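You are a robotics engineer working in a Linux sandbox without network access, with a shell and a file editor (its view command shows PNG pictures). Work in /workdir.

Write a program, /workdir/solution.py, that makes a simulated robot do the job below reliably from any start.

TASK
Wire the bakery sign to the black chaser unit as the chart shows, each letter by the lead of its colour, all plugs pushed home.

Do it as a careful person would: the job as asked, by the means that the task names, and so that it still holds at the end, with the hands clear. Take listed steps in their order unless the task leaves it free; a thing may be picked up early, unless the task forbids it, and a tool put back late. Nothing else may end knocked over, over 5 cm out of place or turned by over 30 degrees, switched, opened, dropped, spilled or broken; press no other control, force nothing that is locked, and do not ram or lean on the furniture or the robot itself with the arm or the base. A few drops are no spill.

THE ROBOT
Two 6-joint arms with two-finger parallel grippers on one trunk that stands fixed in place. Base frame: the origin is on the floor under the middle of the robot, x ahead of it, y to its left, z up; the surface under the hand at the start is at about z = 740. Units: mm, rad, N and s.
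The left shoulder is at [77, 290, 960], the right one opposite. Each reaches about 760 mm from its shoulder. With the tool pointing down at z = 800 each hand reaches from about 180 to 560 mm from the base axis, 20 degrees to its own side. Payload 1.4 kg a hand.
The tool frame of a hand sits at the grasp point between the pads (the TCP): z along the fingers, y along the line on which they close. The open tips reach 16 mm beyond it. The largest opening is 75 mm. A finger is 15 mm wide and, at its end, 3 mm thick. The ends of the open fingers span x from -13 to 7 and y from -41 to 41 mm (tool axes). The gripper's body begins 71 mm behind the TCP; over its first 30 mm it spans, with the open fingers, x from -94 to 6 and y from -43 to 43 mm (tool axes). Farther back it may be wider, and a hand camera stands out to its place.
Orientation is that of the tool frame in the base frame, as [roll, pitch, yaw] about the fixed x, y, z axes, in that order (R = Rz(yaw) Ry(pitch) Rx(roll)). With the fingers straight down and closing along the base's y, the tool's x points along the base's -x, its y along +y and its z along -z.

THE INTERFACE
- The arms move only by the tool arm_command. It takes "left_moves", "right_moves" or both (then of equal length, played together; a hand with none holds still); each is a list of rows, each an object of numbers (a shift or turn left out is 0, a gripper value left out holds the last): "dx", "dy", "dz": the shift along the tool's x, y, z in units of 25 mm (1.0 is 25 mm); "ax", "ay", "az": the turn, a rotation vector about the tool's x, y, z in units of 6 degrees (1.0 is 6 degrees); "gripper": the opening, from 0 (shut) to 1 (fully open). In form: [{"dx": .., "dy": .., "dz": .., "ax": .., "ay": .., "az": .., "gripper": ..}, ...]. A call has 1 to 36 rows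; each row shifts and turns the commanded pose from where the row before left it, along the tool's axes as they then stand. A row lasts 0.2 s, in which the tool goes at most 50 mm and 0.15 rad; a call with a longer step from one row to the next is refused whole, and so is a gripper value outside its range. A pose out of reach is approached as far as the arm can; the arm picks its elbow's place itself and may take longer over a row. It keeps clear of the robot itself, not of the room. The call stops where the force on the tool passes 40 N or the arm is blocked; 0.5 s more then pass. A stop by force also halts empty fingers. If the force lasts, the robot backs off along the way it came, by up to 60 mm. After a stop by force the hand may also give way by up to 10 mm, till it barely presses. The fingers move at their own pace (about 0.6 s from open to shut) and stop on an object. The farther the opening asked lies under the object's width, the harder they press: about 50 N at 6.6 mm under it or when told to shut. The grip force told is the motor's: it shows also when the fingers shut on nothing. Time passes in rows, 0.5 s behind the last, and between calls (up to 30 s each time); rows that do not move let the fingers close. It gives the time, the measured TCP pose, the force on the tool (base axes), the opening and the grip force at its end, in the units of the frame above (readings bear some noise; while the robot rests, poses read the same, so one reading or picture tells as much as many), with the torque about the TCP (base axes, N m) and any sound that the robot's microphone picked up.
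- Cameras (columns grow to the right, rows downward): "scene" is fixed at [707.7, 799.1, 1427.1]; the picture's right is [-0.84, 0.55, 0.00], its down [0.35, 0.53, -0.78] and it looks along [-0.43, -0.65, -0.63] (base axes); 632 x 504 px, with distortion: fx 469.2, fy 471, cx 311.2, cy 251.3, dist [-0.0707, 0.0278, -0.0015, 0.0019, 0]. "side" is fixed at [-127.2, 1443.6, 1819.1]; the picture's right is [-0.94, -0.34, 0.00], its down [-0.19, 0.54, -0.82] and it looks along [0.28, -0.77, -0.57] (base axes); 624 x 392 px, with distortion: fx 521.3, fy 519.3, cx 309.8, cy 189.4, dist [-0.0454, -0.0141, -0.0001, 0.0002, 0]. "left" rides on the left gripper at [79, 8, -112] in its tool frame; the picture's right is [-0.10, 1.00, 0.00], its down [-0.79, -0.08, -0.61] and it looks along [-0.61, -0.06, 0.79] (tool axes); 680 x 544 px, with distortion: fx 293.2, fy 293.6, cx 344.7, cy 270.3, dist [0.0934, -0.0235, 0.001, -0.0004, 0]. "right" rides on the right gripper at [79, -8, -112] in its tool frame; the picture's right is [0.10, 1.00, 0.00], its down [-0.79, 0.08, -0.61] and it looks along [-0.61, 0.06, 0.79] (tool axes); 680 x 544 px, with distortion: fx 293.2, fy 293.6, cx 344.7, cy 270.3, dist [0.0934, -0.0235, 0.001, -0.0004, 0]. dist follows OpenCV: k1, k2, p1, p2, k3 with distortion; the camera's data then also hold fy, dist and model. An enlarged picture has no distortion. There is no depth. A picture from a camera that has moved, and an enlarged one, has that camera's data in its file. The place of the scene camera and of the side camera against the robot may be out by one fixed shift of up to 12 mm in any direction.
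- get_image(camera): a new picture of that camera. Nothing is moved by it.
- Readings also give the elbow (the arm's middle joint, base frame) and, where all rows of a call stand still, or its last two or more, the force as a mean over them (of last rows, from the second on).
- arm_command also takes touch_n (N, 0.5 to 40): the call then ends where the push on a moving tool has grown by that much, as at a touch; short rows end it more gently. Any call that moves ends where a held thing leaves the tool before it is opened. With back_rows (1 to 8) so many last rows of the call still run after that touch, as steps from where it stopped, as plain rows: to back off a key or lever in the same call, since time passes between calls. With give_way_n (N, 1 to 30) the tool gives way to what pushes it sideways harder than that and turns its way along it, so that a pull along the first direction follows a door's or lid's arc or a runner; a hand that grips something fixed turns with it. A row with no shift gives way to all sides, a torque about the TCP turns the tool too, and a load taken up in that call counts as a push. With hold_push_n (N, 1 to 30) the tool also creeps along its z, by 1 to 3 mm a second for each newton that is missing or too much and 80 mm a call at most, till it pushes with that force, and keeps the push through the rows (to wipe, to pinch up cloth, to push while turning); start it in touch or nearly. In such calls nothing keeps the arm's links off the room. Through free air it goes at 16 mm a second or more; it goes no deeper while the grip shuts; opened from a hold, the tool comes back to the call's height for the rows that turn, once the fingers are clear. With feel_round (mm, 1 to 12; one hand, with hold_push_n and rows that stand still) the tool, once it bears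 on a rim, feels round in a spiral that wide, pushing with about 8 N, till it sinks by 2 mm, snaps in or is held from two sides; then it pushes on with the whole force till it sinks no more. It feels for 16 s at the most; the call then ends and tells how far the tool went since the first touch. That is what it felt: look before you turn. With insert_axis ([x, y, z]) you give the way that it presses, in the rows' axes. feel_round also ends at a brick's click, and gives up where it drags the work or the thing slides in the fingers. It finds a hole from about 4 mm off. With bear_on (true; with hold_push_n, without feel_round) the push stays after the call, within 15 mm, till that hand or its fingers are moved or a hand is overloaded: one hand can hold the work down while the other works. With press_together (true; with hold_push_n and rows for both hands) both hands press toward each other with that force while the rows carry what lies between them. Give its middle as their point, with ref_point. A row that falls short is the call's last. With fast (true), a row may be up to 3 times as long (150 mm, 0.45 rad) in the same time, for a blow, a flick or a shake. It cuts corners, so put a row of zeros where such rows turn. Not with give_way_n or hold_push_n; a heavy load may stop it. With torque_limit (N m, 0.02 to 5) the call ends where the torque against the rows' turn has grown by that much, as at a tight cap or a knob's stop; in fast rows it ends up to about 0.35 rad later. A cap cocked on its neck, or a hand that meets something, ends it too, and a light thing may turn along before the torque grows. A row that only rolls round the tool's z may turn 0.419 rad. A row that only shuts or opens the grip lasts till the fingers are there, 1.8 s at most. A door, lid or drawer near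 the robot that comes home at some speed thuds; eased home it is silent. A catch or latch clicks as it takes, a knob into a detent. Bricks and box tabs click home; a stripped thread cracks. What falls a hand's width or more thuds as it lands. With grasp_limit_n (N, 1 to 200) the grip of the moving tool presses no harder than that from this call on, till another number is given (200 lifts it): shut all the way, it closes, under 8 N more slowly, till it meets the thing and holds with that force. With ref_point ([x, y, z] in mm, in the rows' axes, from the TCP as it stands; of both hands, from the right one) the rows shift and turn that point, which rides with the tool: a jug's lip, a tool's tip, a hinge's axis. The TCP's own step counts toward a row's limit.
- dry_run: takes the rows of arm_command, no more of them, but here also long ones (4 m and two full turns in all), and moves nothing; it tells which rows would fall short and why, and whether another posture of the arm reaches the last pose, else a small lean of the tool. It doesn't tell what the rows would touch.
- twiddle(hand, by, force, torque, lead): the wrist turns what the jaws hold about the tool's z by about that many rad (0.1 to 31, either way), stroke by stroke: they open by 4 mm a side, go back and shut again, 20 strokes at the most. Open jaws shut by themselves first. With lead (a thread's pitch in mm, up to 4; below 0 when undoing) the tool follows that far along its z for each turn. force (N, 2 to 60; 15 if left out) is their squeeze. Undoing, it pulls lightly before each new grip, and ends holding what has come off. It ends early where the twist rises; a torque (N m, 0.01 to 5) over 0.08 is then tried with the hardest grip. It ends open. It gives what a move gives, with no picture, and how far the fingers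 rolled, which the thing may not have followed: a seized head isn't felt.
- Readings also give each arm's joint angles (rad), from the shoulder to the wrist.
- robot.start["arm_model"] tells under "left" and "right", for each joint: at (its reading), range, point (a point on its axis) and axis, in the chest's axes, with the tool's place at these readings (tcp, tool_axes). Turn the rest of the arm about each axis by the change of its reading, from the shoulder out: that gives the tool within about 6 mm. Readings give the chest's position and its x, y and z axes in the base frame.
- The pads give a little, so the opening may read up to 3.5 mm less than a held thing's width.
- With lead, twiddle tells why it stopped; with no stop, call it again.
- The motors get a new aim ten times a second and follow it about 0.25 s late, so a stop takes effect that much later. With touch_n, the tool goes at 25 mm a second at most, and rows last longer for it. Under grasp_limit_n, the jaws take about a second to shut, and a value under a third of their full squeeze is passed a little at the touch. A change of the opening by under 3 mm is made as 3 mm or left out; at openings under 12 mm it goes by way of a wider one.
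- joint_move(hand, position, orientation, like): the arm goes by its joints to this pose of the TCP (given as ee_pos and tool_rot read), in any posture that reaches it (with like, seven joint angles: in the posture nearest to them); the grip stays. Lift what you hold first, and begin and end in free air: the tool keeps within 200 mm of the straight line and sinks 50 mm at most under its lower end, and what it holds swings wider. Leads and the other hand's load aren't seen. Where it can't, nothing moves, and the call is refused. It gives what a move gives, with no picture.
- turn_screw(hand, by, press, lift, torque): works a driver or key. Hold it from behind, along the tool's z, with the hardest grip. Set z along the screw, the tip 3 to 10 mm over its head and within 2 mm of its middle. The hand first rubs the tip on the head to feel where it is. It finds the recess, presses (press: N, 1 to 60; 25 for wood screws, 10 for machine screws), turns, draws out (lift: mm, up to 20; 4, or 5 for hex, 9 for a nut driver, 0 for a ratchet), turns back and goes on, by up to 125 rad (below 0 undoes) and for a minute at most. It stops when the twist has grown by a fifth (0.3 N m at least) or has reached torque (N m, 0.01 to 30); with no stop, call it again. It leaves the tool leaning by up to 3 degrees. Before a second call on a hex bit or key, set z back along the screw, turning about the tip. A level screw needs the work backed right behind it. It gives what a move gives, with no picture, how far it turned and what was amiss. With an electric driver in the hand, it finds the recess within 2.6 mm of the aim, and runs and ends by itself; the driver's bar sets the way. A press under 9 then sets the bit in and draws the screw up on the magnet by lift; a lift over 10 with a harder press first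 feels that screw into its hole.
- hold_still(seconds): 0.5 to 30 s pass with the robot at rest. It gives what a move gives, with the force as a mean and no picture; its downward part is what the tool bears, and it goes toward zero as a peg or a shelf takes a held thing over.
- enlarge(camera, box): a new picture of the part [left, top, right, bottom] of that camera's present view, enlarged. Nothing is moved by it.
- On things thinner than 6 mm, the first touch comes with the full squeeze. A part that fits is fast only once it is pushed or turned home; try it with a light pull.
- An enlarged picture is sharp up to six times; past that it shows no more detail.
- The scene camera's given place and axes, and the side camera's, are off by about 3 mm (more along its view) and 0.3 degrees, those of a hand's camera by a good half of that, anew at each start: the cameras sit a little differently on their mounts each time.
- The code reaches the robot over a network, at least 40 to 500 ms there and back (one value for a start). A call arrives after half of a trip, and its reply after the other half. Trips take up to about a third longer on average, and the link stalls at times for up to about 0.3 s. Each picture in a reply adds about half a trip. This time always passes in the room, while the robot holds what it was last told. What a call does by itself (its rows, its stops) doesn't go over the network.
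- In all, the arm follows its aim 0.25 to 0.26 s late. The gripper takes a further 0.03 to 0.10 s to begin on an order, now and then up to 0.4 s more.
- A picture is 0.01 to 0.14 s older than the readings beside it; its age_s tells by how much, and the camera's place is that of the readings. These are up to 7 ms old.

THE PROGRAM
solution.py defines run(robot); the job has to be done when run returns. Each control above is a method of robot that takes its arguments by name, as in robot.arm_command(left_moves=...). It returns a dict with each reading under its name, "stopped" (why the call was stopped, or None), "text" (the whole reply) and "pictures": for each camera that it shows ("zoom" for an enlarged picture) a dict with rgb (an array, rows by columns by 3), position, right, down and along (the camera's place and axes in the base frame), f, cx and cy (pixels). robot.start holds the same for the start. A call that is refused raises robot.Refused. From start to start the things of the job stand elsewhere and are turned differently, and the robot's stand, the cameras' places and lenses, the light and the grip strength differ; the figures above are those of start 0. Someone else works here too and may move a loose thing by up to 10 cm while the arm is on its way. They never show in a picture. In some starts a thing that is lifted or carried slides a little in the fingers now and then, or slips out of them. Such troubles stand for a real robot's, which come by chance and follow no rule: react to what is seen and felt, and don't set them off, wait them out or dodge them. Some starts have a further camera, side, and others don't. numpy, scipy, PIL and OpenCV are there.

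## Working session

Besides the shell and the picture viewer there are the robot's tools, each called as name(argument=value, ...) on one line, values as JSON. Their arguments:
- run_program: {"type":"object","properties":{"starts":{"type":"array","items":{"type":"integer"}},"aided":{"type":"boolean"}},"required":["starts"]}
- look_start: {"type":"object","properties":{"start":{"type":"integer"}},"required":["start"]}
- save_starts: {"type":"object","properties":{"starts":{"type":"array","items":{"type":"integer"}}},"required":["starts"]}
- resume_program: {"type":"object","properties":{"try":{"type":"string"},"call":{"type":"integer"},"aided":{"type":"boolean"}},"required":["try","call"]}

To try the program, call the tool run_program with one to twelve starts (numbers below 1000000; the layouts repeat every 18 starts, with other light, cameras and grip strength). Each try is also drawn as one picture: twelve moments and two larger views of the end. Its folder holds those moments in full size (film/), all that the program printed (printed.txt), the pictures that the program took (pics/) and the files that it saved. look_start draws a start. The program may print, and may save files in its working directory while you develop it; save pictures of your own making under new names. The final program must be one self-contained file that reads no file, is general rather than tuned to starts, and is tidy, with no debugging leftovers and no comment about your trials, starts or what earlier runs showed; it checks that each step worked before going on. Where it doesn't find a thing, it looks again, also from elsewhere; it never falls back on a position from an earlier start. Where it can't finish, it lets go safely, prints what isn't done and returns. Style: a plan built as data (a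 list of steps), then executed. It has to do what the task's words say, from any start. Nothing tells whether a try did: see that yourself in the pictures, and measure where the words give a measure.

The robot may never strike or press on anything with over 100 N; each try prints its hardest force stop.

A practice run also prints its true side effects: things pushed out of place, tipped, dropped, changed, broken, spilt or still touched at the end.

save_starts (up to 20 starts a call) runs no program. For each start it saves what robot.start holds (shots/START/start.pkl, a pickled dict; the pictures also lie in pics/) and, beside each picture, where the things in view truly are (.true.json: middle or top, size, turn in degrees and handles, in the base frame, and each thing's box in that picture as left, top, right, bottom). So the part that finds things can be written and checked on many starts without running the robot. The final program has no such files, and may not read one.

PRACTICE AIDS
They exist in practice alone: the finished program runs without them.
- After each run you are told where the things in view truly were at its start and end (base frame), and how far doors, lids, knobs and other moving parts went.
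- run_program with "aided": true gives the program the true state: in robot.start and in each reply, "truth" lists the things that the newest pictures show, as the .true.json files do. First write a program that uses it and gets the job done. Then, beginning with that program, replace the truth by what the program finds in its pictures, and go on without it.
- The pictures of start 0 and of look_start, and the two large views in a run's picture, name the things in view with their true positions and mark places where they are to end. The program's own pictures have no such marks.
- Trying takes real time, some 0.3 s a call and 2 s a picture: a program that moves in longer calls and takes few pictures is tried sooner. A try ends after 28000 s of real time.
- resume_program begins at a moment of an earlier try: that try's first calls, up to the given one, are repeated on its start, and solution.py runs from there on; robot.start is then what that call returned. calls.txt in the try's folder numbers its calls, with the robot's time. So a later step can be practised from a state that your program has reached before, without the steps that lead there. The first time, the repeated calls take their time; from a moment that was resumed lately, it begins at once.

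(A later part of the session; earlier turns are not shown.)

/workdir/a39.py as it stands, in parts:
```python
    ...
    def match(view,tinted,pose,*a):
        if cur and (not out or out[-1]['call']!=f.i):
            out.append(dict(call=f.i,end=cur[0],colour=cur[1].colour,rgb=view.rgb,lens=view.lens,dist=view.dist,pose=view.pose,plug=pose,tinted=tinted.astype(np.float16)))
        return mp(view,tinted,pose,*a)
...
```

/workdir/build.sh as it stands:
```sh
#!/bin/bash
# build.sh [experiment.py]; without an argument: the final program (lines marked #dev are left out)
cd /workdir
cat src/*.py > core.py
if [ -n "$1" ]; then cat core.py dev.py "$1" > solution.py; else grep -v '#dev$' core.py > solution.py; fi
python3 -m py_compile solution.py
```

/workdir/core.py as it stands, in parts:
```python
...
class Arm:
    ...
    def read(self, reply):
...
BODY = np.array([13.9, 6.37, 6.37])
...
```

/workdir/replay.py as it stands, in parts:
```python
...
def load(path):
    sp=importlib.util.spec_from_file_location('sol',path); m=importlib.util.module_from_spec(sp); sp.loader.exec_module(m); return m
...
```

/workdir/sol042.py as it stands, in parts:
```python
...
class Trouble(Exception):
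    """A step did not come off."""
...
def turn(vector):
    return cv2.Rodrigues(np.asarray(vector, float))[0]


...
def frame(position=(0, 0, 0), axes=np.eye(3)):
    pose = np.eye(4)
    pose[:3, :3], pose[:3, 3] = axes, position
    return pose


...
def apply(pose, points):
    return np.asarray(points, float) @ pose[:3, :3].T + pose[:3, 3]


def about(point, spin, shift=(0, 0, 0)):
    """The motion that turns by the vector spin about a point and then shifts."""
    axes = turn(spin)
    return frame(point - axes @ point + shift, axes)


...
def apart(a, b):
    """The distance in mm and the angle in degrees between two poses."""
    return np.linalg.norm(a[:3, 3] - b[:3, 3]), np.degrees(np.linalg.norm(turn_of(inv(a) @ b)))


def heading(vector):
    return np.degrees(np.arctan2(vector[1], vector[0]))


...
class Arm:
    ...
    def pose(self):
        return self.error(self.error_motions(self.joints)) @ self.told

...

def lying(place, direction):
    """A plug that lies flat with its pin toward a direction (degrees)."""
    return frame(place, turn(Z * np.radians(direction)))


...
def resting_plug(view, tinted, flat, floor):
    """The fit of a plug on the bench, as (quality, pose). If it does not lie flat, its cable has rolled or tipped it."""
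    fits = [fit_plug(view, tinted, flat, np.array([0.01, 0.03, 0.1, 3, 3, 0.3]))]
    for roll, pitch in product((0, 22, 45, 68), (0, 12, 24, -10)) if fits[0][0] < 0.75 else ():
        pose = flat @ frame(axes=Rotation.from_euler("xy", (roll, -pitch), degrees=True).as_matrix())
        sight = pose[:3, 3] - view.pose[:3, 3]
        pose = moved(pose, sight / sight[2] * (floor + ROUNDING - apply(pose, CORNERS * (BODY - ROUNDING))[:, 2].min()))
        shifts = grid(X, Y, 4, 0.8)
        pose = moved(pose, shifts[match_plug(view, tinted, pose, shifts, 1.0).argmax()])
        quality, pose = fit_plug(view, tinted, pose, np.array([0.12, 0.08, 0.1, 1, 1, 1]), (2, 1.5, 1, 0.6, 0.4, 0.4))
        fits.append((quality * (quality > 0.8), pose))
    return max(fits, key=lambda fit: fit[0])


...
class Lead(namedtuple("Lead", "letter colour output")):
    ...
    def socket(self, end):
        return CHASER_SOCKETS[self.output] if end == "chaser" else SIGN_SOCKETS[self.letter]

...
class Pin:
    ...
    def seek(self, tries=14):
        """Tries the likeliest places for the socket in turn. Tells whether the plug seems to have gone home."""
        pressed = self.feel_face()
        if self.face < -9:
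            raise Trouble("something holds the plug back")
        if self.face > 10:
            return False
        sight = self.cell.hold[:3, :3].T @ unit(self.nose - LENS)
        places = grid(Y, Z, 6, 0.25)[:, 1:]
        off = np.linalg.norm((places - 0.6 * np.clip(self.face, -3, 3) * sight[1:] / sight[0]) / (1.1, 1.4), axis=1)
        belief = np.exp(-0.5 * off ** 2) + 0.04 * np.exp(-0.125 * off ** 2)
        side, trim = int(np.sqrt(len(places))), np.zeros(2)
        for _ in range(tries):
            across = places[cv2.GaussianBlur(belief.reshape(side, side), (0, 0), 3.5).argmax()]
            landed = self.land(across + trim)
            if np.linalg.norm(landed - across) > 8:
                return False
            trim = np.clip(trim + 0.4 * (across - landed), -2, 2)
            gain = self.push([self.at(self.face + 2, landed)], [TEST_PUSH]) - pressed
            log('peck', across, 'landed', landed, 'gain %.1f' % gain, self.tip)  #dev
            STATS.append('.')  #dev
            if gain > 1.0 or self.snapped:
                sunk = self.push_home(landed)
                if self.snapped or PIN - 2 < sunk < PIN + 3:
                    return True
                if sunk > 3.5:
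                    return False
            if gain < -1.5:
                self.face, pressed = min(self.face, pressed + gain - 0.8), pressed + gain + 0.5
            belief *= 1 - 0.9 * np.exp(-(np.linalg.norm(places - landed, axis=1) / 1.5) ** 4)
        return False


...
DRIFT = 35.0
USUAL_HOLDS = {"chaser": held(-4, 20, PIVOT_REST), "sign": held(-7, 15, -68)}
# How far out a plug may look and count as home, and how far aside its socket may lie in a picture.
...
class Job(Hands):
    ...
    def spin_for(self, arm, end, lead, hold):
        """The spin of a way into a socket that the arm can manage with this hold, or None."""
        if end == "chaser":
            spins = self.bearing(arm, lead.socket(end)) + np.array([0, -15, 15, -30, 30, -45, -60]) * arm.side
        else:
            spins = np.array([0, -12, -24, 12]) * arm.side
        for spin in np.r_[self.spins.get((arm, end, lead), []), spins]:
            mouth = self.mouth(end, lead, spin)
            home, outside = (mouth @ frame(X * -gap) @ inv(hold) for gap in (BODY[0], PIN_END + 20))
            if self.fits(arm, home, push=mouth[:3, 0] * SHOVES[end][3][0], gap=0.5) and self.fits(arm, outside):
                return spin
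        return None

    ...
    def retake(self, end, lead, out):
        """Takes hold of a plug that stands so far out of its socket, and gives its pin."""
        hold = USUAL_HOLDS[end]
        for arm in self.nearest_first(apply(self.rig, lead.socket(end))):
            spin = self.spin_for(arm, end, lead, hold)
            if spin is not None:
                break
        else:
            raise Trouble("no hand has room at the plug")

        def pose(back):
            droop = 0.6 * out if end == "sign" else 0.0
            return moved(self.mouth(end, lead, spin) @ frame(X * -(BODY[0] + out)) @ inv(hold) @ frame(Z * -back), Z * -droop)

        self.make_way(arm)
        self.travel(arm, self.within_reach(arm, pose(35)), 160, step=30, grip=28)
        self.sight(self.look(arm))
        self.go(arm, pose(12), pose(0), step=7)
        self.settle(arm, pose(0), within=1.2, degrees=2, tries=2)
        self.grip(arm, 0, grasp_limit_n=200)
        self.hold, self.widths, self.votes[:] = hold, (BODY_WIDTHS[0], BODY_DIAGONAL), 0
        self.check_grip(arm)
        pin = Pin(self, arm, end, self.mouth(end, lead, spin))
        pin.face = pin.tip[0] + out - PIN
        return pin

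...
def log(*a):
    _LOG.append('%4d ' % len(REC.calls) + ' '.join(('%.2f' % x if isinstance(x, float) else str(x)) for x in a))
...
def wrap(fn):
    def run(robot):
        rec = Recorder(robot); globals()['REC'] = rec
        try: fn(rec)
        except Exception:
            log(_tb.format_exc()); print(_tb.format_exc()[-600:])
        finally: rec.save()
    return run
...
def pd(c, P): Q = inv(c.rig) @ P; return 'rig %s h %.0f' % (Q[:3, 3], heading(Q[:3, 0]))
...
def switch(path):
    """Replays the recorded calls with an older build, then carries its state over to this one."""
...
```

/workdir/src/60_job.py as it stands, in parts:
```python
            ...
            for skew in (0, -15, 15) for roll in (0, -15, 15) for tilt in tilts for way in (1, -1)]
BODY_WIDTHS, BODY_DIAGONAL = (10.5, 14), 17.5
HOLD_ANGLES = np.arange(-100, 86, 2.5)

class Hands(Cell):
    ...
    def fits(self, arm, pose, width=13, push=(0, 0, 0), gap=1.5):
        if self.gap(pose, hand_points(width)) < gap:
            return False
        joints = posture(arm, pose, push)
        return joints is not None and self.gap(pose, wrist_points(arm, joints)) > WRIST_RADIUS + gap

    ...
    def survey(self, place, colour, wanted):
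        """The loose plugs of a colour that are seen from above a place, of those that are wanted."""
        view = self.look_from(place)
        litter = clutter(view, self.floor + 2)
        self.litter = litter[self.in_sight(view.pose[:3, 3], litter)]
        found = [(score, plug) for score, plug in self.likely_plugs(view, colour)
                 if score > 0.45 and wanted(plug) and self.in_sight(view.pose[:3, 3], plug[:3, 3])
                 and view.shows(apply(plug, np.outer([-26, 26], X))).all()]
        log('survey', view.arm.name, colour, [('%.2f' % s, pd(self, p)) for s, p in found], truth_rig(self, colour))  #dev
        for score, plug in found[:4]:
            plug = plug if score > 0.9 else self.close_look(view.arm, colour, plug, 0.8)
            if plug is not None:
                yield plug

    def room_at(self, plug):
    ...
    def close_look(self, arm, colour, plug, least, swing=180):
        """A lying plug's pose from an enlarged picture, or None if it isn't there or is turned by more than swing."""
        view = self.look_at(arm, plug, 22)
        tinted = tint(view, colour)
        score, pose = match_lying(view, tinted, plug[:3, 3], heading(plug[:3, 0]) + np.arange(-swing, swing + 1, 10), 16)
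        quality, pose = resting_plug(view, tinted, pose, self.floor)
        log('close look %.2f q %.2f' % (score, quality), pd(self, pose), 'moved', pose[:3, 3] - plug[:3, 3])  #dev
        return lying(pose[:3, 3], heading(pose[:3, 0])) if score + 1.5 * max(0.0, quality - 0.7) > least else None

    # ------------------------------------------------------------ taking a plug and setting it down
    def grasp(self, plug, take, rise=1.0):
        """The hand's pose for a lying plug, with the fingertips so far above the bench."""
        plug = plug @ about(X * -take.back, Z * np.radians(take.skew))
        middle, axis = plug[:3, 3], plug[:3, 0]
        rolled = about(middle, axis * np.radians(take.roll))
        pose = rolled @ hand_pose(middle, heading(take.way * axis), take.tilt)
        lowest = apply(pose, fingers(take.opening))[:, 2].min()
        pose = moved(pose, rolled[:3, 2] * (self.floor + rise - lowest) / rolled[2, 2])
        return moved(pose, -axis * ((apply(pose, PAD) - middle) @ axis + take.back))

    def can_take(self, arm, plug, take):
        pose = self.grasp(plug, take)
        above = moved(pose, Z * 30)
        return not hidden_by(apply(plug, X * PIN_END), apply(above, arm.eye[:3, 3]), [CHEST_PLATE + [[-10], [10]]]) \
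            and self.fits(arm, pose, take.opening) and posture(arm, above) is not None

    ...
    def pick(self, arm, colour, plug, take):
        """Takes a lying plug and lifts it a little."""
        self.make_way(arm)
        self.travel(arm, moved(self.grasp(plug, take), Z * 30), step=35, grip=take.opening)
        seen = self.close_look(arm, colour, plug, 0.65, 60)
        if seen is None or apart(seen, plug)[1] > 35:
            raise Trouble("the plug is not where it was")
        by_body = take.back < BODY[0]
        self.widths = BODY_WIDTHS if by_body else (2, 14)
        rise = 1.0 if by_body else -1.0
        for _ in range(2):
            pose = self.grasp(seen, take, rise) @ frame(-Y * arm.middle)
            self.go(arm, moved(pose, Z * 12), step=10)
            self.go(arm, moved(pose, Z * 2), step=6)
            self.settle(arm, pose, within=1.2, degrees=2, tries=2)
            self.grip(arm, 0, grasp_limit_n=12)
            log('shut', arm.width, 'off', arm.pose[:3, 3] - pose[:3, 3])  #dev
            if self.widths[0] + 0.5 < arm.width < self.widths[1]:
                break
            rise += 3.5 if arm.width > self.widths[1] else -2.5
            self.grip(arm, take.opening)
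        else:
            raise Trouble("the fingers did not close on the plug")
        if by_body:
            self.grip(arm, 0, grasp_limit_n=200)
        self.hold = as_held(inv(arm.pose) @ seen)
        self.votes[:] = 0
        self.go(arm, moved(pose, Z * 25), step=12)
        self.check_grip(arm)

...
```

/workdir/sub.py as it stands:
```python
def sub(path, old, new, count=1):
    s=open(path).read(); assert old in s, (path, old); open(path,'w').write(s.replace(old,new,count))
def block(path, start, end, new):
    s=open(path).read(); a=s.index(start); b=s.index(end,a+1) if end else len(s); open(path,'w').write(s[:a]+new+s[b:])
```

```bash
cd /workdir && cp -r src src_v6 && cat > ed.py <<'E'
from sub import sub
sub('src/40_plug.py', '''def lying(place, direction):
    """A plug that lies flat with its pin toward a direction (degrees)."""
    return frame(place, turn(Z * np.radians(direction)))
''', '''def lying(place, direction, dip=0.0):
    """A plug that lies with its pin toward a direction and dipping by an angle (degrees)."""
    return frame(place, turn(Z * np.radians(direction)) @ turn(Y * np.radians(dip)))


def dip_of(plug):
    return -np.degrees(np.arcsin(plug[2, 0]))


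def levelled(plug):
    return lying(plug[:3, 3], heading(plug[:3, 0]))
''')
sub('src/40_plug.py', "(0, 12, 24, -10)) if fits[0][0] < 0.75 else ():", "(0, 12, 24, -10)) if fits[0][0] < 0.88 else ():")
sub('src/40_plug.py', "fits.append((quality * (quality > 0.8), pose))", "fits.append((quality * (quality > max(0.8, fits[0][0] + 0.1)), pose))")
sub('src/60_job.py', '''            if plug is not None:
                yield plug
''', '''            if plug is not None:
                yield levelled(plug)
''')
sub('src/60_job.py', '''        log('close look %.2f q %.2f' % (score, quality), pd(self, pose),''', '''        log('close look %.2f q %.2f dip %.0f' % (score, quality, dip_of(pose)), pd(self, pose),''')
sub('src/60_job.py', '''        return lying(pose[:3, 3], heading(pose[:3, 0])) if score + 1.5 * max(0.0, quality - 0.7) > least else None
''', '''        if score + 1.5 * max(0.0, quality - 0.7) <= least:
            return None
        return lying(pose[:3, 3], heading(pose[:3, 0]), dip_of(pose))
''')
sub('src/60_job.py', "        plug = plug @ about(X * -take.back, Z * np.radians(take.skew))", "        plug = levelled(plug) @ about(X * -take.back, Z * np.radians(take.skew))")
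sub('src/60_job.py', '''        if seen is None or apart(seen, plug)[1] > 35:
            raise Trouble("the plug is not where it was")
''', '''        if seen is None or apart(levelled(seen), plug)[1] > 35:
            raise Trouble("the plug is not where it was")
        # Where the cable holds the plug's tail up, the hand tilts with the plug as far as it can.
        tilted = (take._replace(tilt=take.tilt - share * take.way * dip_of(seen)) for share in (1, 0.6, 0.3))
        take = next((other for other in tilted if abs(dip_of(seen)) > 5 and self.can_take(arm, seen, other)), take)
        log('tilt', take.tilt) if abs(dip_of(seen)) > 5 else 0  #dev
''')
sub('src/55_pin.py', "        if self.face > 10:\n", "        if self.face > 7.5:\n")
sub('src/55_pin.py', "        side, trim = int(np.sqrt(len(places))), np.zeros(2)\n", "        side, trim, failures = int(np.sqrt(len(places))), np.zeros(2), 0\n")
sub('src/55_pin.py', '''                if sunk > 3.5:
                    return False
''', '''                failures += force_used(sunk)
''') if False else None
sub('src/55_pin.py', '''                if sunk > 3.5:
                    return False
''', '''                failures += sunk >= 1.5
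                if sunk > 3.5 or failures == 2:
                    return False
''')
E
python3 ed.py && cat > ex1.py <<'E'
RESUME=('042_start204', 445)
run = wrap(switch('sol042.py'))
E
./build.sh ex1.py && echo ok
```

```text
ok
```

resume_program(try="042_start204", call=445)

```text
start 204: the program ran to its end; ended at 1080 s after 112 calls; force stops 0; side effects: none; picture: runs/043_start204/film.png
truly, at the start (base frame, mm): green jumper lead middle [457.0, -202.0, 745.0]; green barrel plug middle [304.0, -192.0, 746.0], turned -99.0 degrees; green barrel plug middle [609.0, -197.0, 746.0], turned -88.0 degrees; red jumper lead middle [438.0, 374.0, 743.0]; red barrel plug middle [287.0, 352.0, 746.0], turned -82.0 degrees; red barrel plug middle [590.0, 398.0, 746.0], turned -82.0 degrees; yellow jumper lead middle [472.0, -305.0, 743.0]; yellow barrel plug middle [318.0, -311.0, 746.0], turned -88.0 degrees; yellow barrel plug middle [625.0, -299.0, 746.0], turned -88.0 degrees; blue jumper lead middle [365.0, 387.0, 743.0]; blue barrel plug middle [212.0, 374.0, 746.0], turned -86.0 degrees; blue barrel plug middle [518.0, 396.0, 746.0], turned -93.0 degrees; white jumper lead middle [408.0, 436.0, 743.0]; white barrel plug middle [255.0, 432.0, 746.0], turned -88.0 degrees; white barrel plug middle [561.0, 441.0, 746.0], turned -88.0 degrees; orange jumper lead middle [397.0, -192.0, 743.0]
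truly, at the end (base frame, mm): green jumper lead middle [323.0, 258.0, 782.0]; green barrel plug middle [282.0, 189.0, 788.0], turned -8.0 degrees; green barrel plug middle [443.0, 295.0, 770.0], turned -90.0 degrees; red jumper lead middle [338.0, 154.0, 791.0]; red barrel plug middle [282.0, 151.0, 788.0], turned -171.0 degrees; red barrel plug middle [443.0, 213.0, 770.0], turned 1.0 degrees; yellow jumper lead middle [344.0, 104.0, 775.0]; yellow barrel plug middle [282.0, 110.0, 788.0], turned -12.0 degrees; yellow barrel plug middle [443.0, 131.0, 770.0], turned -90.0 degrees; blue jumper lead middle [339.0, 55.0, 775.0]; blue barrel plug middle [283.0, 70.0, 788.0], turned -165.0 degrees; blue barrel plug middle [443.0, 49.0, 770.0], turned -89.0 degrees; white jumper lead middle [339.0, 8.0, 775.0]; white barrel plug middle [282.0, 31.0, 789.0], turned -172.0 degrees; white barrel plug middle [443.0, -33.0, 769.0], turned -90.0 degrees; orange jumper lead middle [340.0, -41.0, 785.0]
plug the orange lead into letter Y: the left arm has no way to the socket
plug the orange lead into letter Y: the right arm has no way to the socket
open []
 yC:.17 yS:..13 bC:.13 bS:.16 wC:..13 wS:..16 rC:.17 rS:.19 gC:.25 gS:.16 oC:.17 oS:| oS:TTs.16
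```

```bash
cd /workdir && awk '/SWITCH/{f=1} f' runs/043_start204/log.txt | cut -c1-200 | head -60
```

```text
 445 SWITCH
 445 ===== plug the orange lead into letter Y t=856
 447 survey right orange [('0.96', 'rig [  31.9 -177.6  -29.6] h -93')] None
 447 take left Take(way=1, tilt=22, roll=0, back=4.6, opening=30, skew=0)
 450 close look 0.94 q 1.00 dip 21 rig [  30.5 -183.4  -25. ] h -90 moved [-1.4 -5.8  4.6]
 450 tilt 0.72
 455 shut 12.50 off [-2.4 -0.6  0.5]
 458 in hand 0.69 c [-7.9  0.1  6. ] g -68.2 tip [-29.2   0.1  14.6] guess c [-8.9  0.   6.7] g -68.2
 458 TROUBLE the left arm has no way to the socket
 465 survey right orange [('0.91', 'rig [  44.1 -207.7  -29.6] h -90'), ('0.54', 'rig [ 53.   -1.7 -29.6] h 69')] None
 465 take right Take(way=1, tilt=18, roll=-8, back=4.6, opening=30, skew=12)
 467 close look 1.00 q 0.97 dip 10 rig [  41.3 -208.   -27.2] h -88 moved [-2.8 -0.3  2.4]
 467 tilt 7.67
 472 shut 12.90 off [ 0.3 -2.  -0.4]
 475 in hand 0.75 c [-5.8  0.   9.2] g -69.6 tip [-27.4   0.2  17.2] guess c [-7.1  0.  12. ] g -69.9
 475 TROUBLE the right arm has no way to the socket
 481 survey right orange [('0.93', 'rig [  42.3 -213.9  -29.6] h -90')] None
 481 shift left Take(way=1, tilt=15, roll=0, back=5, opening=26, skew=0) to rig [  82.5 -242.9  -29.6] h -90 (0, -18, 18)
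 484 close look 1.00 q 1.00 dip 6 rig [  42.5 -216.7  -27.5] h -88 moved [ 0.3 -2.8  2.1]
 484 tilt 9.12
 489 shut 12.50 off [1.6 1.2 0.7]
 498 survey right orange [('0.96', 'rig [  77.6 -229.3  -29.6] h -72'), ('0.73', 'rig [ 45.6 -31.2 -29.6] h 93')] None
 498 take right Take(way=1, tilt=22, roll=0, back=4.6, opening=30, skew=0)
 500 close look 1.00 q 1.00 dip -0 rig [  76.  -227.2  -28.3] h -71 moved [-1.6  2.   1.3]
 504 shut 12.50 off [ 0.1 -0.4 -0.4]
 507 in hand 0.72 c [-7.5 -0.  16.1] g -68.4 tip [-28.9  -0.   24.6] guess c [-7.2  0.  14. ] g -68.3
 509 insert right sign spin 0
 514 face: last -0.2 light 0.7 pressed 2.1 [ 8.  -0.8] [ 2.1  6.4 -0.5] [-15.2  -3.1   1.3]
 517 peck [ 0.  -0.2] landed [ 0.2 -0.7] gain 2.4 [ 4.5 -1.2 -0.3]
 518    shove 13: depth 4.6 [ 5.3 -0.4 -0.7] 12.20
 519    [heard: snap]
 519    shove 16: depth 8.7 [ 9.4  1.6 -0.2] 12.20
 522 ===== check the plugs t=1038
 526 standing chaser green 0 marks 6 0.99 out 0.2 [ 0.  -0.6]
 528 standing chaser red 0 marks 6 0.93 out 0.3 [0.6 0.6]
 530 standing chaser yellow 0 marks 6 1.00 out 0.1 [0. 0.]
 533 standing chaser blue 0 marks 6 0.99 out 1.3 [0.6 0. ]
 535 standing chaser white 0 marks 6 0.82 out 0.8 [0.6 0.6]
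 539 standing chaser orange 0 marks 6 1.00 out 0.2 [0. 0.]
 543 standing sign green 0 marks 0 1.00 out -1.8 [0. 0.]
 545 standing sign red 0 marks 0 1.00 out -1.9 [0. 0.]
 547 standing sign yellow 0 marks 0 1.00 out -1.2 [0. 0.]
 550 standing sign blue 0 marks 0 1.00 out -2.1 [0. 0.]
 554 standing sign white 0 marks 0 0.71 out 0.1 [1.5 0. ]
 556 standing sign orange 0 marks 0 1.00 out -1.9 [0. 0.]
 557  yC:.17 yS:..13 bC:.13 bS:.16 wC:..13 wS:..16 rC:.17 rS:.19 gC:.25 gS:.16 oC:.17 oS:| oS:TTs.16
```

```bash
cd /workdir && cat > ed.py <<'E'
from sub import sub
sub('src/60_job.py', '''        """The hand's pose for a lying plug, with the fingertips so far above the bench."""
''', '''        """The hand's pose for a lying plug, with the fingertips so far above the plug's underside."""
        rise += (BODY[0] + take.back) * max(0.0, -plug[2, 0])
''')
E
python3 ed.py && ./build.sh ex1.py && echo ok
```

```text
ok
```

resume_program(try="042_start204", call=445)

```text
start 204: the program ran to its end; ended at 1270 s after 221 calls; force stops 0; side effects: none; picture: runs/044_start204/film.png
truly, at the start (base frame, mm): green jumper lead middle [457.0, -202.0, 745.0]; green barrel plug middle [304.0, -192.0, 746.0], turned -99.0 degrees; green barrel plug middle [609.0, -197.0, 746.0], turned -88.0 degrees; red jumper lead middle [438.0, 374.0, 743.0]; red barrel plug middle [287.0, 352.0, 746.0], turned -82.0 degrees; red barrel plug middle [590.0, 398.0, 746.0], turned -82.0 degrees; yellow jumper lead middle [472.0, -305.0, 743.0]; yellow barrel plug middle [318.0, -311.0, 746.0], turned -88.0 degrees; yellow barrel plug middle [625.0, -299.0, 746.0], turned -88.0 degrees; blue jumper lead middle [365.0, 387.0, 743.0]; blue barrel plug middle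 [212.0, 374.0, 746.0], turned -86.0 degrees; blue barrel plug middle [518.0, 396.0, 746.0], turned -93.0 degrees; white jumper lead middle [408.0, 436.0, 743.0]; white barrel plug middle [255.0, 432.0, 746.0], turned -88.0 degrees; white barrel plug middle [561.0, 441.0, 746.0], turned -88.0 degrees; orange jumper lead middle [397.0, -192.0, 743.0]
truly, at the end (base frame, mm): green jumper lead middle [323.0, 258.0, 782.0]; green barrel plug middle [282.0, 189.0, 788.0], turned -8.0 degrees; green barrel plug middle [443.0, 295.0, 770.0], turned -90.0 degrees; red jumper lead middle [338.0, 154.0, 791.0]; red barrel plug middle [282.0, 151.0, 788.0], turned -171.0 degrees; red barrel plug middle [443.0, 213.0, 770.0], turned 1.0 degrees; yellow jumper lead middle [344.0, 104.0, 775.0]; yellow barrel plug middle [282.0, 110.0, 788.0], turned -12.0 degrees; yellow barrel plug middle [443.0, 131.0, 770.0], turned -90.0 degrees; blue jumper lead middle [339.0, 56.0, 775.0]; blue barrel plug middle [283.0, 70.0, 788.0], turned -165.0 degrees; blue barrel plug middle [443.0, 49.0, 770.0], turned -89.0 degrees; white jumper lead middle [338.0, 5.0, 776.0]; white barrel plug middle [282.0, 30.0, 789.0], turned -172.0 degrees; white barrel plug middle [443.0, -33.0, 769.0], turned -90.0 degrees; orange jumper lead middle [341.0, -39.0, 789.0]
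plug the orange lead into letter Y: the left arm has no way to the socket
plug the orange lead into letter Y: the fingers did not close on the plug
plug the orange lead into letter Y: the fingers did not close on the plug
plug the orange lead into letter Y: the fingers did not close on the plug
plug the orange lead into letter Y: the fingers did not close on the plug
open []
 yC:.17 yS:..13 bC:.13 bS:.16 wC:..13 wS:..16 rC:.17 rS:.19 gC:.25 gS:.16 oC:.17 oS:| oS:TTsTTT(anew)..17s.19
```

```bash
cd /workdir && awk '/SWITCH/{f=1} /check the plugs/{f=0} f' runs/044_start204/log.txt | cut -c1-200 | head -70
```

```text
 445 SWITCH
 445 ===== plug the orange lead into letter Y t=856
 447 survey right orange [('0.96', 'rig [  31.9 -177.9  -29.6] h -93')] None
 447 take left Take(way=1, tilt=22, roll=0, back=4.6, opening=30, skew=0)
 450 close look 0.95 q 1.00 dip 21 rig [  30.1 -183.6  -25. ] h -90 moved [-1.8 -5.6  4.6]
 450 tilt 0.70
 455 shut 12.50 off [-4.3  3.  -4.7]
 458 in hand 0.65 c [-13.5   0.    8.2] g -68.6 tip [-34.9   0.   16.6] guess c [-12.3   0.    8.1] g -68.7
 460 insert left sign spin 0
 466 face: last 8.2 light 9.4 pressed 11.2 [8.1 0. ] [11.2 11.5  0.3] [-17.4  12.8   0.7]
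 470 in hand 0.57 c [-13.   -1.4  13. ] g -87.0 tip [-36.   -1.3  14.2] guess c [-13.5   0.    8.2] g -68.6
 470 TROUBLE the left arm has no way to the socket
 478 standing sign orange 0 marks 1 0.00 out 4.5 [0. 0.]
 481 standing sign orange -60 marks 1 0.00 out 4.5 [0. 0.]
 484 standing sign orange 60 marks 1 0.00 out 4.5 [0. 0.]
 486 survey right orange [('0.88', 'rig [  94.7 -213.4  -29.6] h -60'), ('0.67', 'rig [ 45.2 -27.9 -29.6] h 108')] None
 487 close look 1.00 q 1.00 dip -1 rig [  93.8 -213.7  -25.4] h -60 moved [-0.9 -0.3  4.2]
 487 take right Take(way=1, tilt=18, roll=0, back=4.6, opening=30, skew=0)
 489 close look 0.94 q 1.00 dip -1 rig [  93.2 -211.7  -27.8] h -60 moved [-0.6  2.  -2.4]
 493 shut 17.50 off [-0.8 -0.7 -1.1]
 499 shut 17.10 off [ 1.   1.3 -0.2]
 500 TROUBLE the fingers did not close on the plug
 502 survey right orange [('0.87', 'rig [  95.9 -213.3  -29.6] h -60'), ('0.68', 'rig [ 45.3 -27.8 -29.6] h 108')] None
 503 close look 1.00 q 1.00 dip -1 rig [  95.  -213.8  -26.2] h -60 moved [-0.9 -0.5  3.5]
 503 shift right Take(way=1, tilt=15, roll=0, back=5, opening=26, skew=0) to rig [  49.6 -236.3  -29.6] h -60 (0, -18, 18)
 505 close look 0.89 q 1.00 dip 0 rig [  93.9 -210.7  -27. ] h -59 moved [-1.1  3.2 -0.8]
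 509 shut 17.50 off [-0.2 -0.1 -0.7]
 514 shut 17.50 off [-1.4 -0.  -0.8]
 515 TROUBLE the fingers did not close on the plug
 517 survey right orange [('0.86', 'rig [  95.7 -213.8  -29.6] h -60'), ('0.68', 'rig [ 44.7 -28.3 -29.6] h 108')] None
 518 close look 1.00 q 1.00 dip -12 rig [  95.3 -213.6  -27. ] h -62 moved [-0.4  0.2  2.7]
 518 take right Take(way=1, tilt=18, roll=0, back=4.6, opening=30, skew=0)
 520 close look 0.90 q 1.00 dip -1 rig [  93.8 -210.9  -27.4] h -59 moved [-1.6  2.7 -0.4]
 524 shut 17.50 off [ 1.5  1.4 -0.9]
 530 shut 17.50 off [-1.4  1.3 -0.8]
 531 TROUBLE the fingers did not close on the plug
 533 survey right orange [('0.87', 'rig [  95.5 -213.8  -29.6] h -60')] None
 534 close look 1.00 q 1.00 dip -1 rig [  95.6 -214.   -27.1] h -59 moved [ 0.1 -0.1  2.5]
 534 take right Take(way=1, tilt=18, roll=0, back=4.6, opening=30, skew=0)
 536 close look 0.88 q 1.00 dip -1 rig [  94.6 -211.7  -27.8] h -59 moved [-1.   2.3 -0.7]
 541 shut 17.50 off [-0.3 -1.1 -0.4]
 547 shut 17.50 off [-1.1 -0.2 -1.2]
 548 TROUBLE the fingers did not close on the plug
 557    [heard: pop]
 560 in hand 0.76 c [-8.6 -1.9 21.3] g 27.3 tip [ 2.  -1.7 41.7] guess c [-4.  0. 20.] g 24.0
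 560 landing [  65.  -278.5  -29.6] 25
 564 in hand 0.76 c [-7.6 -1.9 19.5] g 25.1 tip [ 2.2 -1.7 40.3] guess c [-8.6 -1.9 21.3] g 27.3
 566 insert right chaser spin 84
 571 face: last -0.5 light -0.3 pressed 0.5 [16.9 -2.6] [ 0.5 18.1 -3.5] [-1.9 -2.  13.5]
 574 peck [ 0.  -0.2] landed [ 1.4 -2.9] gain -0.4 [ 0.1  1.5 -4.2]
 577 peck [ 0.  -0.2] landed [0.6 0.8] gain 3.5 [3.9 2.2 0.3]
 578    shove 13: depth 8.0 [ 7.7 -0.1 -0.1] 12.20
 579    [heard: snap]
 579    shove 17: depth 9.0 [8.7 0.4 0.8] 12.20
 584 survey right orange [('0.97', 'rig [  39.5 -194.3  -29.6] h -75')] None
 584 shift left Take(way=1, tilt=15, roll=0, back=5, opening=26, skew=0) to rig [   0.  -225.   -29.6] h -75 (0, -18, 18)
 587 close look 1.00 q 1.00 dip 14 rig [  38.4 -197.8  -25.4] h -73 moved [-1.2 -3.5  4.2]
 587 tilt 0.55
 592 shut 12.50 off [-1.6  3.   0.8]
 601 survey right orange [('0.93', 'rig [   3.5 -230.5  -29.6] h -84'), ('0.63', 'rig [ 57.2 -26.  -29.6] h 21')] None
 601 take right Take(way=1, tilt=18, roll=0, back=4.6, opening=30, skew=12)
 603 close look 1.00 q 0.92 dip 8 rig [   2.6 -230.4  -25.9] h -81 moved [-1.   0.1  3.8]
 603 tilt 10.31
 608 shut 12.50 off [3.3 1.3 1.3]
 611 in hand 0.64 c [-9.   0.6 12.2] g -71.3 tip [-30.8   0.6  19.6] guess c [-8.6  0.  13.3] g -71.7
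 613 insert right sign spin 0
 618 face: last -1.5 light -0.6 pressed 1.1 [6.6 0.1] [1.1 4.5 0.1] [-16.5  -3.8   1. ]
 621 peck [0.  0.2] landed [-0.3  0.3] gain 2.5 [ 3.6 -0.6  2.4]
 622    shove 13: depth 4.7 [4.1 0.4 1. ] 12.20
 623    shove 16: depth 5.6 [5.  1.  1.7] 12.20
```

```bash
cd /workdir && cat > reachan.py <<'E'
import glob,pickle,re,numpy as np
rows=[]
for d in sorted(glob.glob('runs/03[5-8]*')+glob.glob('runs/042*')):
    L=open(d+'/log.txt').read().split('\n'); rec=pickle.load(open(d+'/rec.pkl','rb'))['calls']
    for i,l in enumerate(L):
        m=re.match(r'\s*(\d+) insert (\w+) sign',l)
        if not m: continue
        f=next((x for x in L[i+1:i+4] if 'face:' in x),None)
        if not f: continue
        c=int(f.split()[0]); arm=m.group(2); r=rec[c-1][2]; p=np.array(r[arm+'_ee_pos']); s=1 if arm=='left' else -1
        n=0; snap=False
        for x in L[i+2:]:
            if 'peck' in x: n+=1
            elif 'snap' in x: snap=True
            elif 'shove' in x or 'stopped' in x or 'face:' in x: pass
            else: break
        rows.append((p[1]*s, p[0], np.hypot(p[0]-77,p[1]-290*s), float(f.split()[5]), n, snap, d[5:], arm, np.degrees(r[arm+'_joint angles'])))
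rows.sort(key=lambda r:r[0])
for r in rows[:42]: print('y %5.0f x %4.0f reach %4.0f face %5.1f pecks %2d %s %s %s'%r[:8], np.round(r[8]))
for lo,hi in((-300,-100),(-100,-50),(-50,0),(0,100),(100,200),(200,400)):
    q=[r for r in rows if lo<=r[0]<hi]
    if q: print(lo,hi,len(q),'pecks %.1f'%np.mean([r[4] for r in q]),'snap %.2f'%np.mean([r[5] for r in q]),'face %.1f +- %.1f'%(np.mean([r[3] for r in q]),np.std([r[3] for r in q])))
E
python3 reachan.py
```

```text
y  -120 x  426 reach  538 face   8.5 pecks  8 False 037_start6 left [ 50.  66.   0.  46.  50. 106.  49.]
y  -120 x  428 reach  540 face   9.2 pecks 10 False 042_start204 left [ 50.  66.   0.  47.  49. 106.  49.]
y  -118 x  423 reach  535 face   5.5 pecks  1 True 037_start6 left [ 53.  58.   0.  66.  32. 114.  49.]
y  -117 x  427 reach  537 face   8.9 pecks 14 False 042_start204 left [ 50.  66.   0.  48.  48. 106.  49.]
y  -115 x  428 reach  536 face   9.0 pecks  8 False 042_start204 left [ 50.  65.   0.  49.  48. 107.  49.]
y  -106 x  523 reach  597 face  -0.4 pecks  2 True 035_start4 left [38. 66.  0. 53. 26. 89. 47.]
y   -79 x  475 reach  543 face   1.8 pecks  2 True 038_start115 right [ 45.  67.   0.  45.  49. 108.  42.]
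y   -75 x  432 reach  509 face   6.3 pecks  1 True 038_start119 left [ 47.  58.   0.  63.  42. 108.  47.]
y   -63 x  480 reach  535 face   1.5 pecks  1 True 042_start213 right [39. 61.  0. 59. 38. 94. 40.]
y   -55 x  478 reach  529 face   4.6 pecks  1 True 038_start117 left [ 43.  55.   0.  72.  26. 109.  41.]
y   -49 x  477 reach  524 face  -0.7 pecks  1 True 038_start122 left [38. 59.  0. 64. 35. 92. 41.]
y   -35 x  420 reach  473 face   2.0 pecks  2 True 042_start204 left [ 44.  48.   0.  82.  31. 104.  43.]
y   -35 x  425 reach  476 face   3.4 pecks  2 True 037_start6 left [ 44.  48.   0.  81.  31. 104.  43.]
y   -31 x  523 reach  550 face   2.5 pecks  1 True 036_start13 left [ 39.  60.   0.  61.  31. 109.  32.]
y   -21 x  526 reach  546 face   0.6 pecks  1 True 036_start16 left [33. 68.  0. 46. 45. 92. 33.]
y   -20 x  526 reach  546 face  -0.8 pecks  3 True 042_start214 left [ 38.  66.   0.  50.  42. 109.  32.]
y   -19 x  470 reach  500 face   1.5 pecks  2 True 035_start1 right [ 40.  53.   0.  72.  34. 107.  39.]
y   -18 x  420 reach  461 face   1.7 pecks  2 True 038_start119 right [ 43.  44.   0.  89.  26. 105.  42.]
y   -16 x  476 reach  503 face   8.8 pecks  2 True 036_start19 right [ 39.  56.   0.  65.  41. 104.  38.]
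y   -16 x  523 reach  541 face   4.1 pecks  2 True 035_start10 right [ 36.  63.   0.  53.  42. 103.  32.]
y    -7 x  520 reach  534 face   2.0 pecks  1 True 042_start201 right [ 35.  65.   0.  49.  46. 101.  33.]
y    -5 x  524 reach  535 face   0.8 pecks  1 True 037_start3 right [30. 62.  0. 57. 38. 88. 32.]
y    -4 x  423 reach  454 face   3.2 pecks  1 True 038_start108 left [ 43.  41.   0.  94.  21. 107.  42.]
y    -3 x  524 reach  535 face   3.7 pecks  2 True 038_start120 left [ 36.  54.   0.  72.  24. 110.  36.]
y     2 x  478 reach  493 face   2.9 pecks  1 False 036_start19 left [ 37.  53.   0.  74.  33. 102.  32.]
y     4 x  474 reach  489 face   2.0 pecks  3 True 038_start115 right [ 39.  48.   0.  82.  25. 108.  35.]
y    20 x  480 reach  485 face   3.0 pecks  1 True 042_start213 right [ 36.  51.   0.  77.  31. 104.  32.]
y    23 x  474 reach  478 face   2.0 pecks  2 True 042_start215 right [ 34.  50.   0.  80.  30. 100.  33.]
y    24 x  474 reach  477 face   3.1 pecks  1 True 036_start17 right [ 34.  49.   0.  80.  30. 100.  33.]
y    25 x  521 reach  517 face   1.0 pecks  2 False 035_start4 right [ 32.  59.   0.  62.  38. 101.  29.]
y    26 x  522 reach  518 face   0.2 pecks  1 True 042_start211 right [31. 67.  0. 46. 52. 98. 29.]
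y    27 x  523 reach  518 face   3.5 pecks  1 True 035_start4 right [26. 64.  0. 51. 49. 84. 28.]
y    28 x  524 reach  519 face   2.9 pecks 14 False 035_start4 right [ 32.  58.   0.  61.  40. 102.  29.]
y    28 x  526 reach  520 face   0.9 pecks  1 True 037_start20 right [ 32.  64.   0.  53.  46. 103.  29.]
y    30 x  524 reach  517 face  -1.0 pecks  2 True 035_start2 right [ 32.  63.   0.  55.  45. 103.  28.]
y    33 x  471 reach  471 face   1.9 pecks  1 True 038_start117 left [ 34.  47.   0.  84.  28. 102.  35.]
y    34 x  475 reach  473 face  -0.6 pecks  1 True 038_start122 left [ 33.  53.   0.  73.  38. 100.  34.]
y    37 x  475 reach  471 face   4.4 pecks  2 True 035_start5 right [ 34.  49.   0.  80.  32. 104.  31.]
y    38 x  473 reach  469 face   0.1 pecks  1 True 037_start23 left [ 34.  48.   0.  83.  29. 102.  34.]
y    38 x  474 reach  470 face   3.2 pecks  1 True 035_start5 left [ 33.  48.   0.  82.  30. 101.  33.]
y    39 x  471 reach  467 face   4.1 pecks  1 True 035_start8 right [ 33.  48.   0.  83.  30. 100.  32.]
y    41 x  474 reach  468 face   2.2 pecks  1 True 037_start23 right [ 34.  48.   0.  81.  32. 104.  32.]
-300 -100 6 pecks 7.2 snap 0.33 face 6.8 +- 3.5
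-100 -50 4 pecks 1.2 snap 1.00 face 3.5 +- 2.0
-50 0 14 pecks 1.6 snap 1.00 face 2.3 +- 2.3
0 100 50 pecks 1.8 snap 0.86 face 1.1 +- 4.2
100 200 53 pecks 1.2 snap 0.98 face 0.9 +- 1.9
200 400 39 pecks 1.2 snap 0.97 face 1.6 +- 1.9
```

```bash
cd /workdir && cat > ed.py <<'E'
from sub import sub
sub('src/40_plug.py', '''def lying(place, direction, dip=0.0):
    """A plug that lies with its pin toward a direction and dipping by an angle (degrees)."""
    return frame(place, turn(Z * np.radians(direction)) @ turn(Y * np.radians(dip)))


def dip_of(plug):
    return -np.degrees(np.arcsin(plug[2, 0]))


def levelled(plug):
    return lying(plug[:3, 3], heading(plug[:3, 0]))
''', '''def lying(place, direction):
    """A plug that lies flat with its pin toward a direction (degrees)."""
    return frame(place, turn(Z * np.radians(direction)))


def levelled(plug):
    return lying(plug[:3, 3], heading(plug[:3, 0]))


def dip_of(plug):
    return -np.degrees(np.arcsin(plug[2, 0]))


def on_edge(plug):
    return abs(plug[2, 1] * plug[2, 2]) > 0.14
''')
sub('src/60_job.py', '''        if score + 1.5 * max(0.0, quality - 0.7) <= least:
            return None
        return lying(pose[:3, 3], heading(pose[:3, 0]), dip_of(pose))
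''', '''        return pose if score + 1.5 * max(0.0, quality - 0.7) > least else None
''')
sub('src/60_job.py', "BODY_WIDTHS, BODY_DIAGONAL = (10.5, 14), 17.5\n", """# The openings at which the fingers hold a plug by its flats, by its flats or edges, and by its cable.
BY_FLATS, BY_EDGES, BY_CABLE = (10.5, 14), (10.5, 18.3), (2, 14)
""")
sub('src/60_job.py', "        self.widths = BODY_WIDTHS if by_body else (2, 14)\n", "        self.widths = BY_CABLE if not by_body else BY_EDGES if on_edge(seen) else BY_FLATS\n")
sub('src/60_job.py', "log('shut', arm.width, 'off',", "log('shut', arm.width, self.widths, 'off',")
sub('src/70_wire.py', "hold, (BODY_WIDTHS[0], BODY_DIAGONAL), 0", "hold, BY_EDGES, 0")
sub('src/70_wire.py', '''        else:
            spins = np.array([0, -12, -24, 12]) * arm.side
''', '''        elif apply(self.rig, lead.socket(end))[1] * arm.side > -ACROSS:
            spins = np.array([0, -12, -24, 12]) * arm.side
        else:
            return None
''')
sub('src/70_wire.py', '''USUAL_HOLDS =''', '''# How far past the robot's middle an arm may reach to the sign.
ACROSS = 90.0
USUAL_HOLDS =''')
E
python3 ed.py && grep -n "BODY_WIDTHS\|BODY_DIAGONAL" src/*.py; cp solution.py sol044.py; git status 2>/dev/null | head -1; cat > ex2.py <<'E'
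RESUME=('042_start204', 649)
run = wrap(switch('sol042.py'))
E
./build.sh ex2.py && echo ok; sed -n 1,30p runs/042_start204/calls.txt | head -3; awk '$1>=644 && $1<=658' runs/042_start204/calls.txt | cut -c1-160
```

```text
ok
1 2.3 s arm_command
2 4.8 s arm_command
3 7.4 s arm_command
644 1407.2 s arm_command
645 1410.3 s arm_command
646 1413.2 s arm_command
647 1415.3 s arm_command
648 1417.6 s arm_command
649 1419.1 s arm_command
650 1424.3 s arm_command
651 1426.2 s arm_command
652 1427.5 s arm_command
653 1429.2 s arm_command
654 1433.2 s arm_command
655 1435.9 s arm_command
656 1436.0 s get_image
657 1438.4 s arm_command
658 1442.6 s arm_command
```

```bash
cd /workdir && cat > ex2.py <<'E'
RESUME=('042_start204', 654)
run = wrap(switch('sol042.py'))
E
./build.sh ex2.py && echo ok
```

```text
ok
```

resume_program(try="042_start204", call=654)

```text
start 204: the program ran to its end; ended at 1586 s after 84 calls; force stops 21, the hardest at 40 N; side effects: none; picture: runs/045_start204/film.png
truly, at the start (base frame, mm): green jumper lead middle [457.0, -202.0, 745.0]; green barrel plug middle [304.0, -192.0, 746.0], turned -99.0 degrees; green barrel plug middle [609.0, -197.0, 746.0], turned -88.0 degrees; red jumper lead middle [438.0, 374.0, 743.0]; red barrel plug middle [287.0, 352.0, 746.0], turned -82.0 degrees; red barrel plug middle [590.0, 398.0, 746.0], turned -82.0 degrees; yellow jumper lead middle [472.0, -305.0, 743.0]; yellow barrel plug middle [318.0, -311.0, 746.0], turned -88.0 degrees; yellow barrel plug middle [625.0, -299.0, 746.0], turned -88.0 degrees; blue jumper lead middle [365.0, 387.0, 743.0]; blue barrel plug middle [212.0, 374.0, 746.0], turned -86.0 degrees; blue barrel plug middle [518.0, 396.0, 746.0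], turned -93.0 degrees; white jumper lead middle [408.0, 436.0, 743.0]; white barrel plug middle [255.0, 432.0, 746.0], turned -88.0 degrees; white barrel plug middle [561.0, 441.0, 746.0], turned -88.0 degrees; orange jumper lead middle [397.0, -192.0, 743.0]
truly, at the end (base frame, mm): green jumper lead middle [323.0, 258.0, 782.0]; green barrel plug middle [282.0, 189.0, 788.0], turned -8.0 degrees; green barrel plug middle [443.0, 295.0, 770.0], turned -90.0 degrees; red jumper lead middle [338.0, 154.0, 791.0]; red barrel plug middle [282.0, 151.0, 788.0], turned -171.0 degrees; red barrel plug middle [443.0, 213.0, 770.0], turned 1.0 degrees; yellow jumper lead middle [344.0, 104.0, 775.0]; yellow barrel plug middle [282.0, 110.0, 788.0], turned -12.0 degrees; yellow barrel plug middle [443.0, 131.0, 770.0], turned -90.0 degrees; blue jumper lead middle [339.0, 55.0, 775.0]; blue barrel plug middle [283.0, 70.0, 788.0], turned -165.0 degrees; blue barrel plug middle [443.0, 49.0, 770.0], turned -89.0 degrees; white jumper lead middle [337.0, 4.0, 777.0]; white barrel plug middle [282.0, 30.0, 789.0], turned -172.0 degrees; white barrel plug middle [443.0, -33.0, 769.0], turned -90.0 degrees; orange jumper lead middle [340.0, -40.0, 784.0]
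plug the orange lead into letter Y: the plug does not go in
plug the orange lead into letter Y: the fingers did not close on the plug
open []
 yC:.17 yS:..13 bC:.13 bS:.16 wC:..13 wS:..16 rC:.17 rS:.19 gC:.25 gS:.16 oC:.17 oS:......................23!..23!.23!.23!.23!.23!.23!.23!.23!.21!TT| oS:.16
```

```bash
cd /workdir && awk '/SWITCH/{f=1} /check the plugs/{f=0} f' runs/045_start204/log.txt | cut -c1-200 | head -50
```

```text
 670 SWITCH
 670 ===== plug the orange lead into letter Y t=1488
 672 survey right orange [('0.95', 'rig [  96.7 -227.5  -29.6] h -48')] None
 672 take right Take(way=1, tilt=22, roll=0, back=4.6, opening=30, skew=0)
 674 close look 0.96 q 1.00 dip -0 rig [  94.8 -225.   -27.6] h -47 moved [-1.9  2.5  2. ]
 679 shut 16.30 (10.5, 18.3) off [-2.5 -0.7 -1.1]
 682 in hand 0.35 c [-9.5 -2.2 14.1] g -68.4 tip [-30.8  -2.4  22.6] guess c [-9.6  0.  13.2] g -68.3
 684 insert right sign spin 0
 689 face: last -0.1 light 0.8 pressed 2.7 [7.4 0.4] [2.7 6.  1.2] [-8.8  0.5  2.1]
 692 peck [ 0.  -0.2] landed [0.2 1. ] gain 2.1 [ 4.8 -0.9  2.5]
 693    shove 13: depth 4.8 [5.7 0.1 1.5] 12.20
 694    [heard: snap]
 694    shove 16: depth 9.3 [10.2  0.8  1.7] 12.20
```

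```bash
cd /workdir && ./build.sh && wc -l solution.py && head -12 solution.py && grep -nE "log\(|STATS|REC\b|_tb|#dev|truth|open\(|pickle" solution.py; python3 - <<'E'
import re,ast
s=open('solution.py').read(); t=ast.parse(s)
names=set()
for n in ast.walk(t):
    if isinstance(n,(ast.FunctionDef,ast.ClassDef)): names.add(n.name)
    if isinstance(n,ast.Name) and isinstance(n.ctx,ast.Store): names.add(n.id)
    if isinstance(n,ast.Attribute) and isinstance(n.ctx,ast.Store): names.add(n.attr)
print('used once:',[n for n in sorted(names) if len(re.findall(r'\b'+re.escape(n)+r'\b',s))<2])
print('long lines:',[(i+1,len(l)) for i,l in enumerate(s.split('\n')) if len(l)>135])
# per-function unused locals
for f in ast.walk(t):
    if isinstance(f,ast.FunctionDef):
        st={n.id for n in ast.walk(f) if isinstance(n,ast.Name) and isinstance(n.ctx,ast.Store)}|{a.arg for a in f.args.args}
        ld={n.id for n in ast.walk(f) if isinstance(n,ast.Name) and isinstance(n.ctx,ast.Load)}
        u=st-ld-{'_','self'}
        if u: print(f.name,u)
E
grep -nE "^\s*#" solution.py | cut -c1-190
```

```text
1920 solution.py
from collections import namedtuple
from itertools import islice, product

import cv2
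import numpy as np
from scipy.ndimage import gaussian_filter1d
from scipy.spatial.transform import Rotation

X, Y, Z = np.eye(3)
TABLE = 740.0
SIDE = {"left": 1, "right": -1}

716:    shade = np.log((colours[:, :-4] + 15) / (behind + 15))
851:    shade = np.log(image / bench)
used once: []
long lines: []
execute {'job'}
13:# The rig's frame lies amid the chaser's sockets: x toward the sign, y toward socket 1, z up.
28:# ---------------------------------------------------------------- geometry
144:# ---------------------------------------------------------------- the marks on the chaser and the sign
262:# ---------------------------------------------------------------- an arm, and how its true pose differs from its readings
513:            # An arm may be off by more than the digits are apart, so its first view has to show all six.
590:# ---------------------------------------------------------------- a plug, and its pose from its colour and outline
592:# A plug's frame lies amid its body: x toward the pin, y and z across the flats.
877:# ---------------------------------------------------------------- the chart
879:# The chart leans behind the sign. Its own frame has x toward its right and y toward its foot.
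926:    # The white line does not stand out from the paper: it joins what the others leave free.
933:# ---------------------------------------------------------------- where a hand has room
935:# Boxes in the rig's frame: the chaser, the sign's foot, its letters, and the chart's stand.
1015:# ---------------------------------------------------------------- feeling for a socket
1019:# Each shove is a force (N) and how far the plug is rocked meanwhile (degrees).
1022:# Where the pin first comes down (rig's axes). On the chaser's near side it pushes an arching cable aside, not down.
1139:# ---------------------------------------------------------------- handling the leads
1141:# A way of taking a lying plug: its pin toward the camera (way -1) or away from it (way 1), the hand's tilt and roll,
1142:# how far behind the plug's middle the pads come, how far they are open, and by how much they turn the plug as they shut.
1153:# The openings at which the fingers hold a plug by its flats, by its flats or edges, and by its cable.
1239:    # ------------------------------------------------------------ finding a plug
1283:    # ------------------------------------------------------------ taking a plug and setting it down
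1314:        # Where the cable holds the plug's tail up, the hand tilts with the plug as far as it can.
1374:# ---------------------------------------------------------------- plugging a lead in
1379:# The free plug of a hanging lead is so far ahead of the hand, and meets the bench with the hand at this height.
1381:# Laid across the arm's way, the cable springs and pushes that plug toward the sign.
1383:# How far past the robot's middle an arm may reach to the sign.
1386:# How far out a plug may look and count as home, and how far aside its socket may lie in a picture.
1402:    # ------------------------------------------------------------ turning a plug in the fingers
1454:    # ------------------------------------------------------------ laying out a lead's free end
1522:    # ------------------------------------------------------------ putting a held plug into its socket
1587:    # ------------------------------------------------------------ a plug at its socket
1675:    # ------------------------------------------------------------ one end of a lead
1791:# ---------------------------------------------------------------- the plan
```

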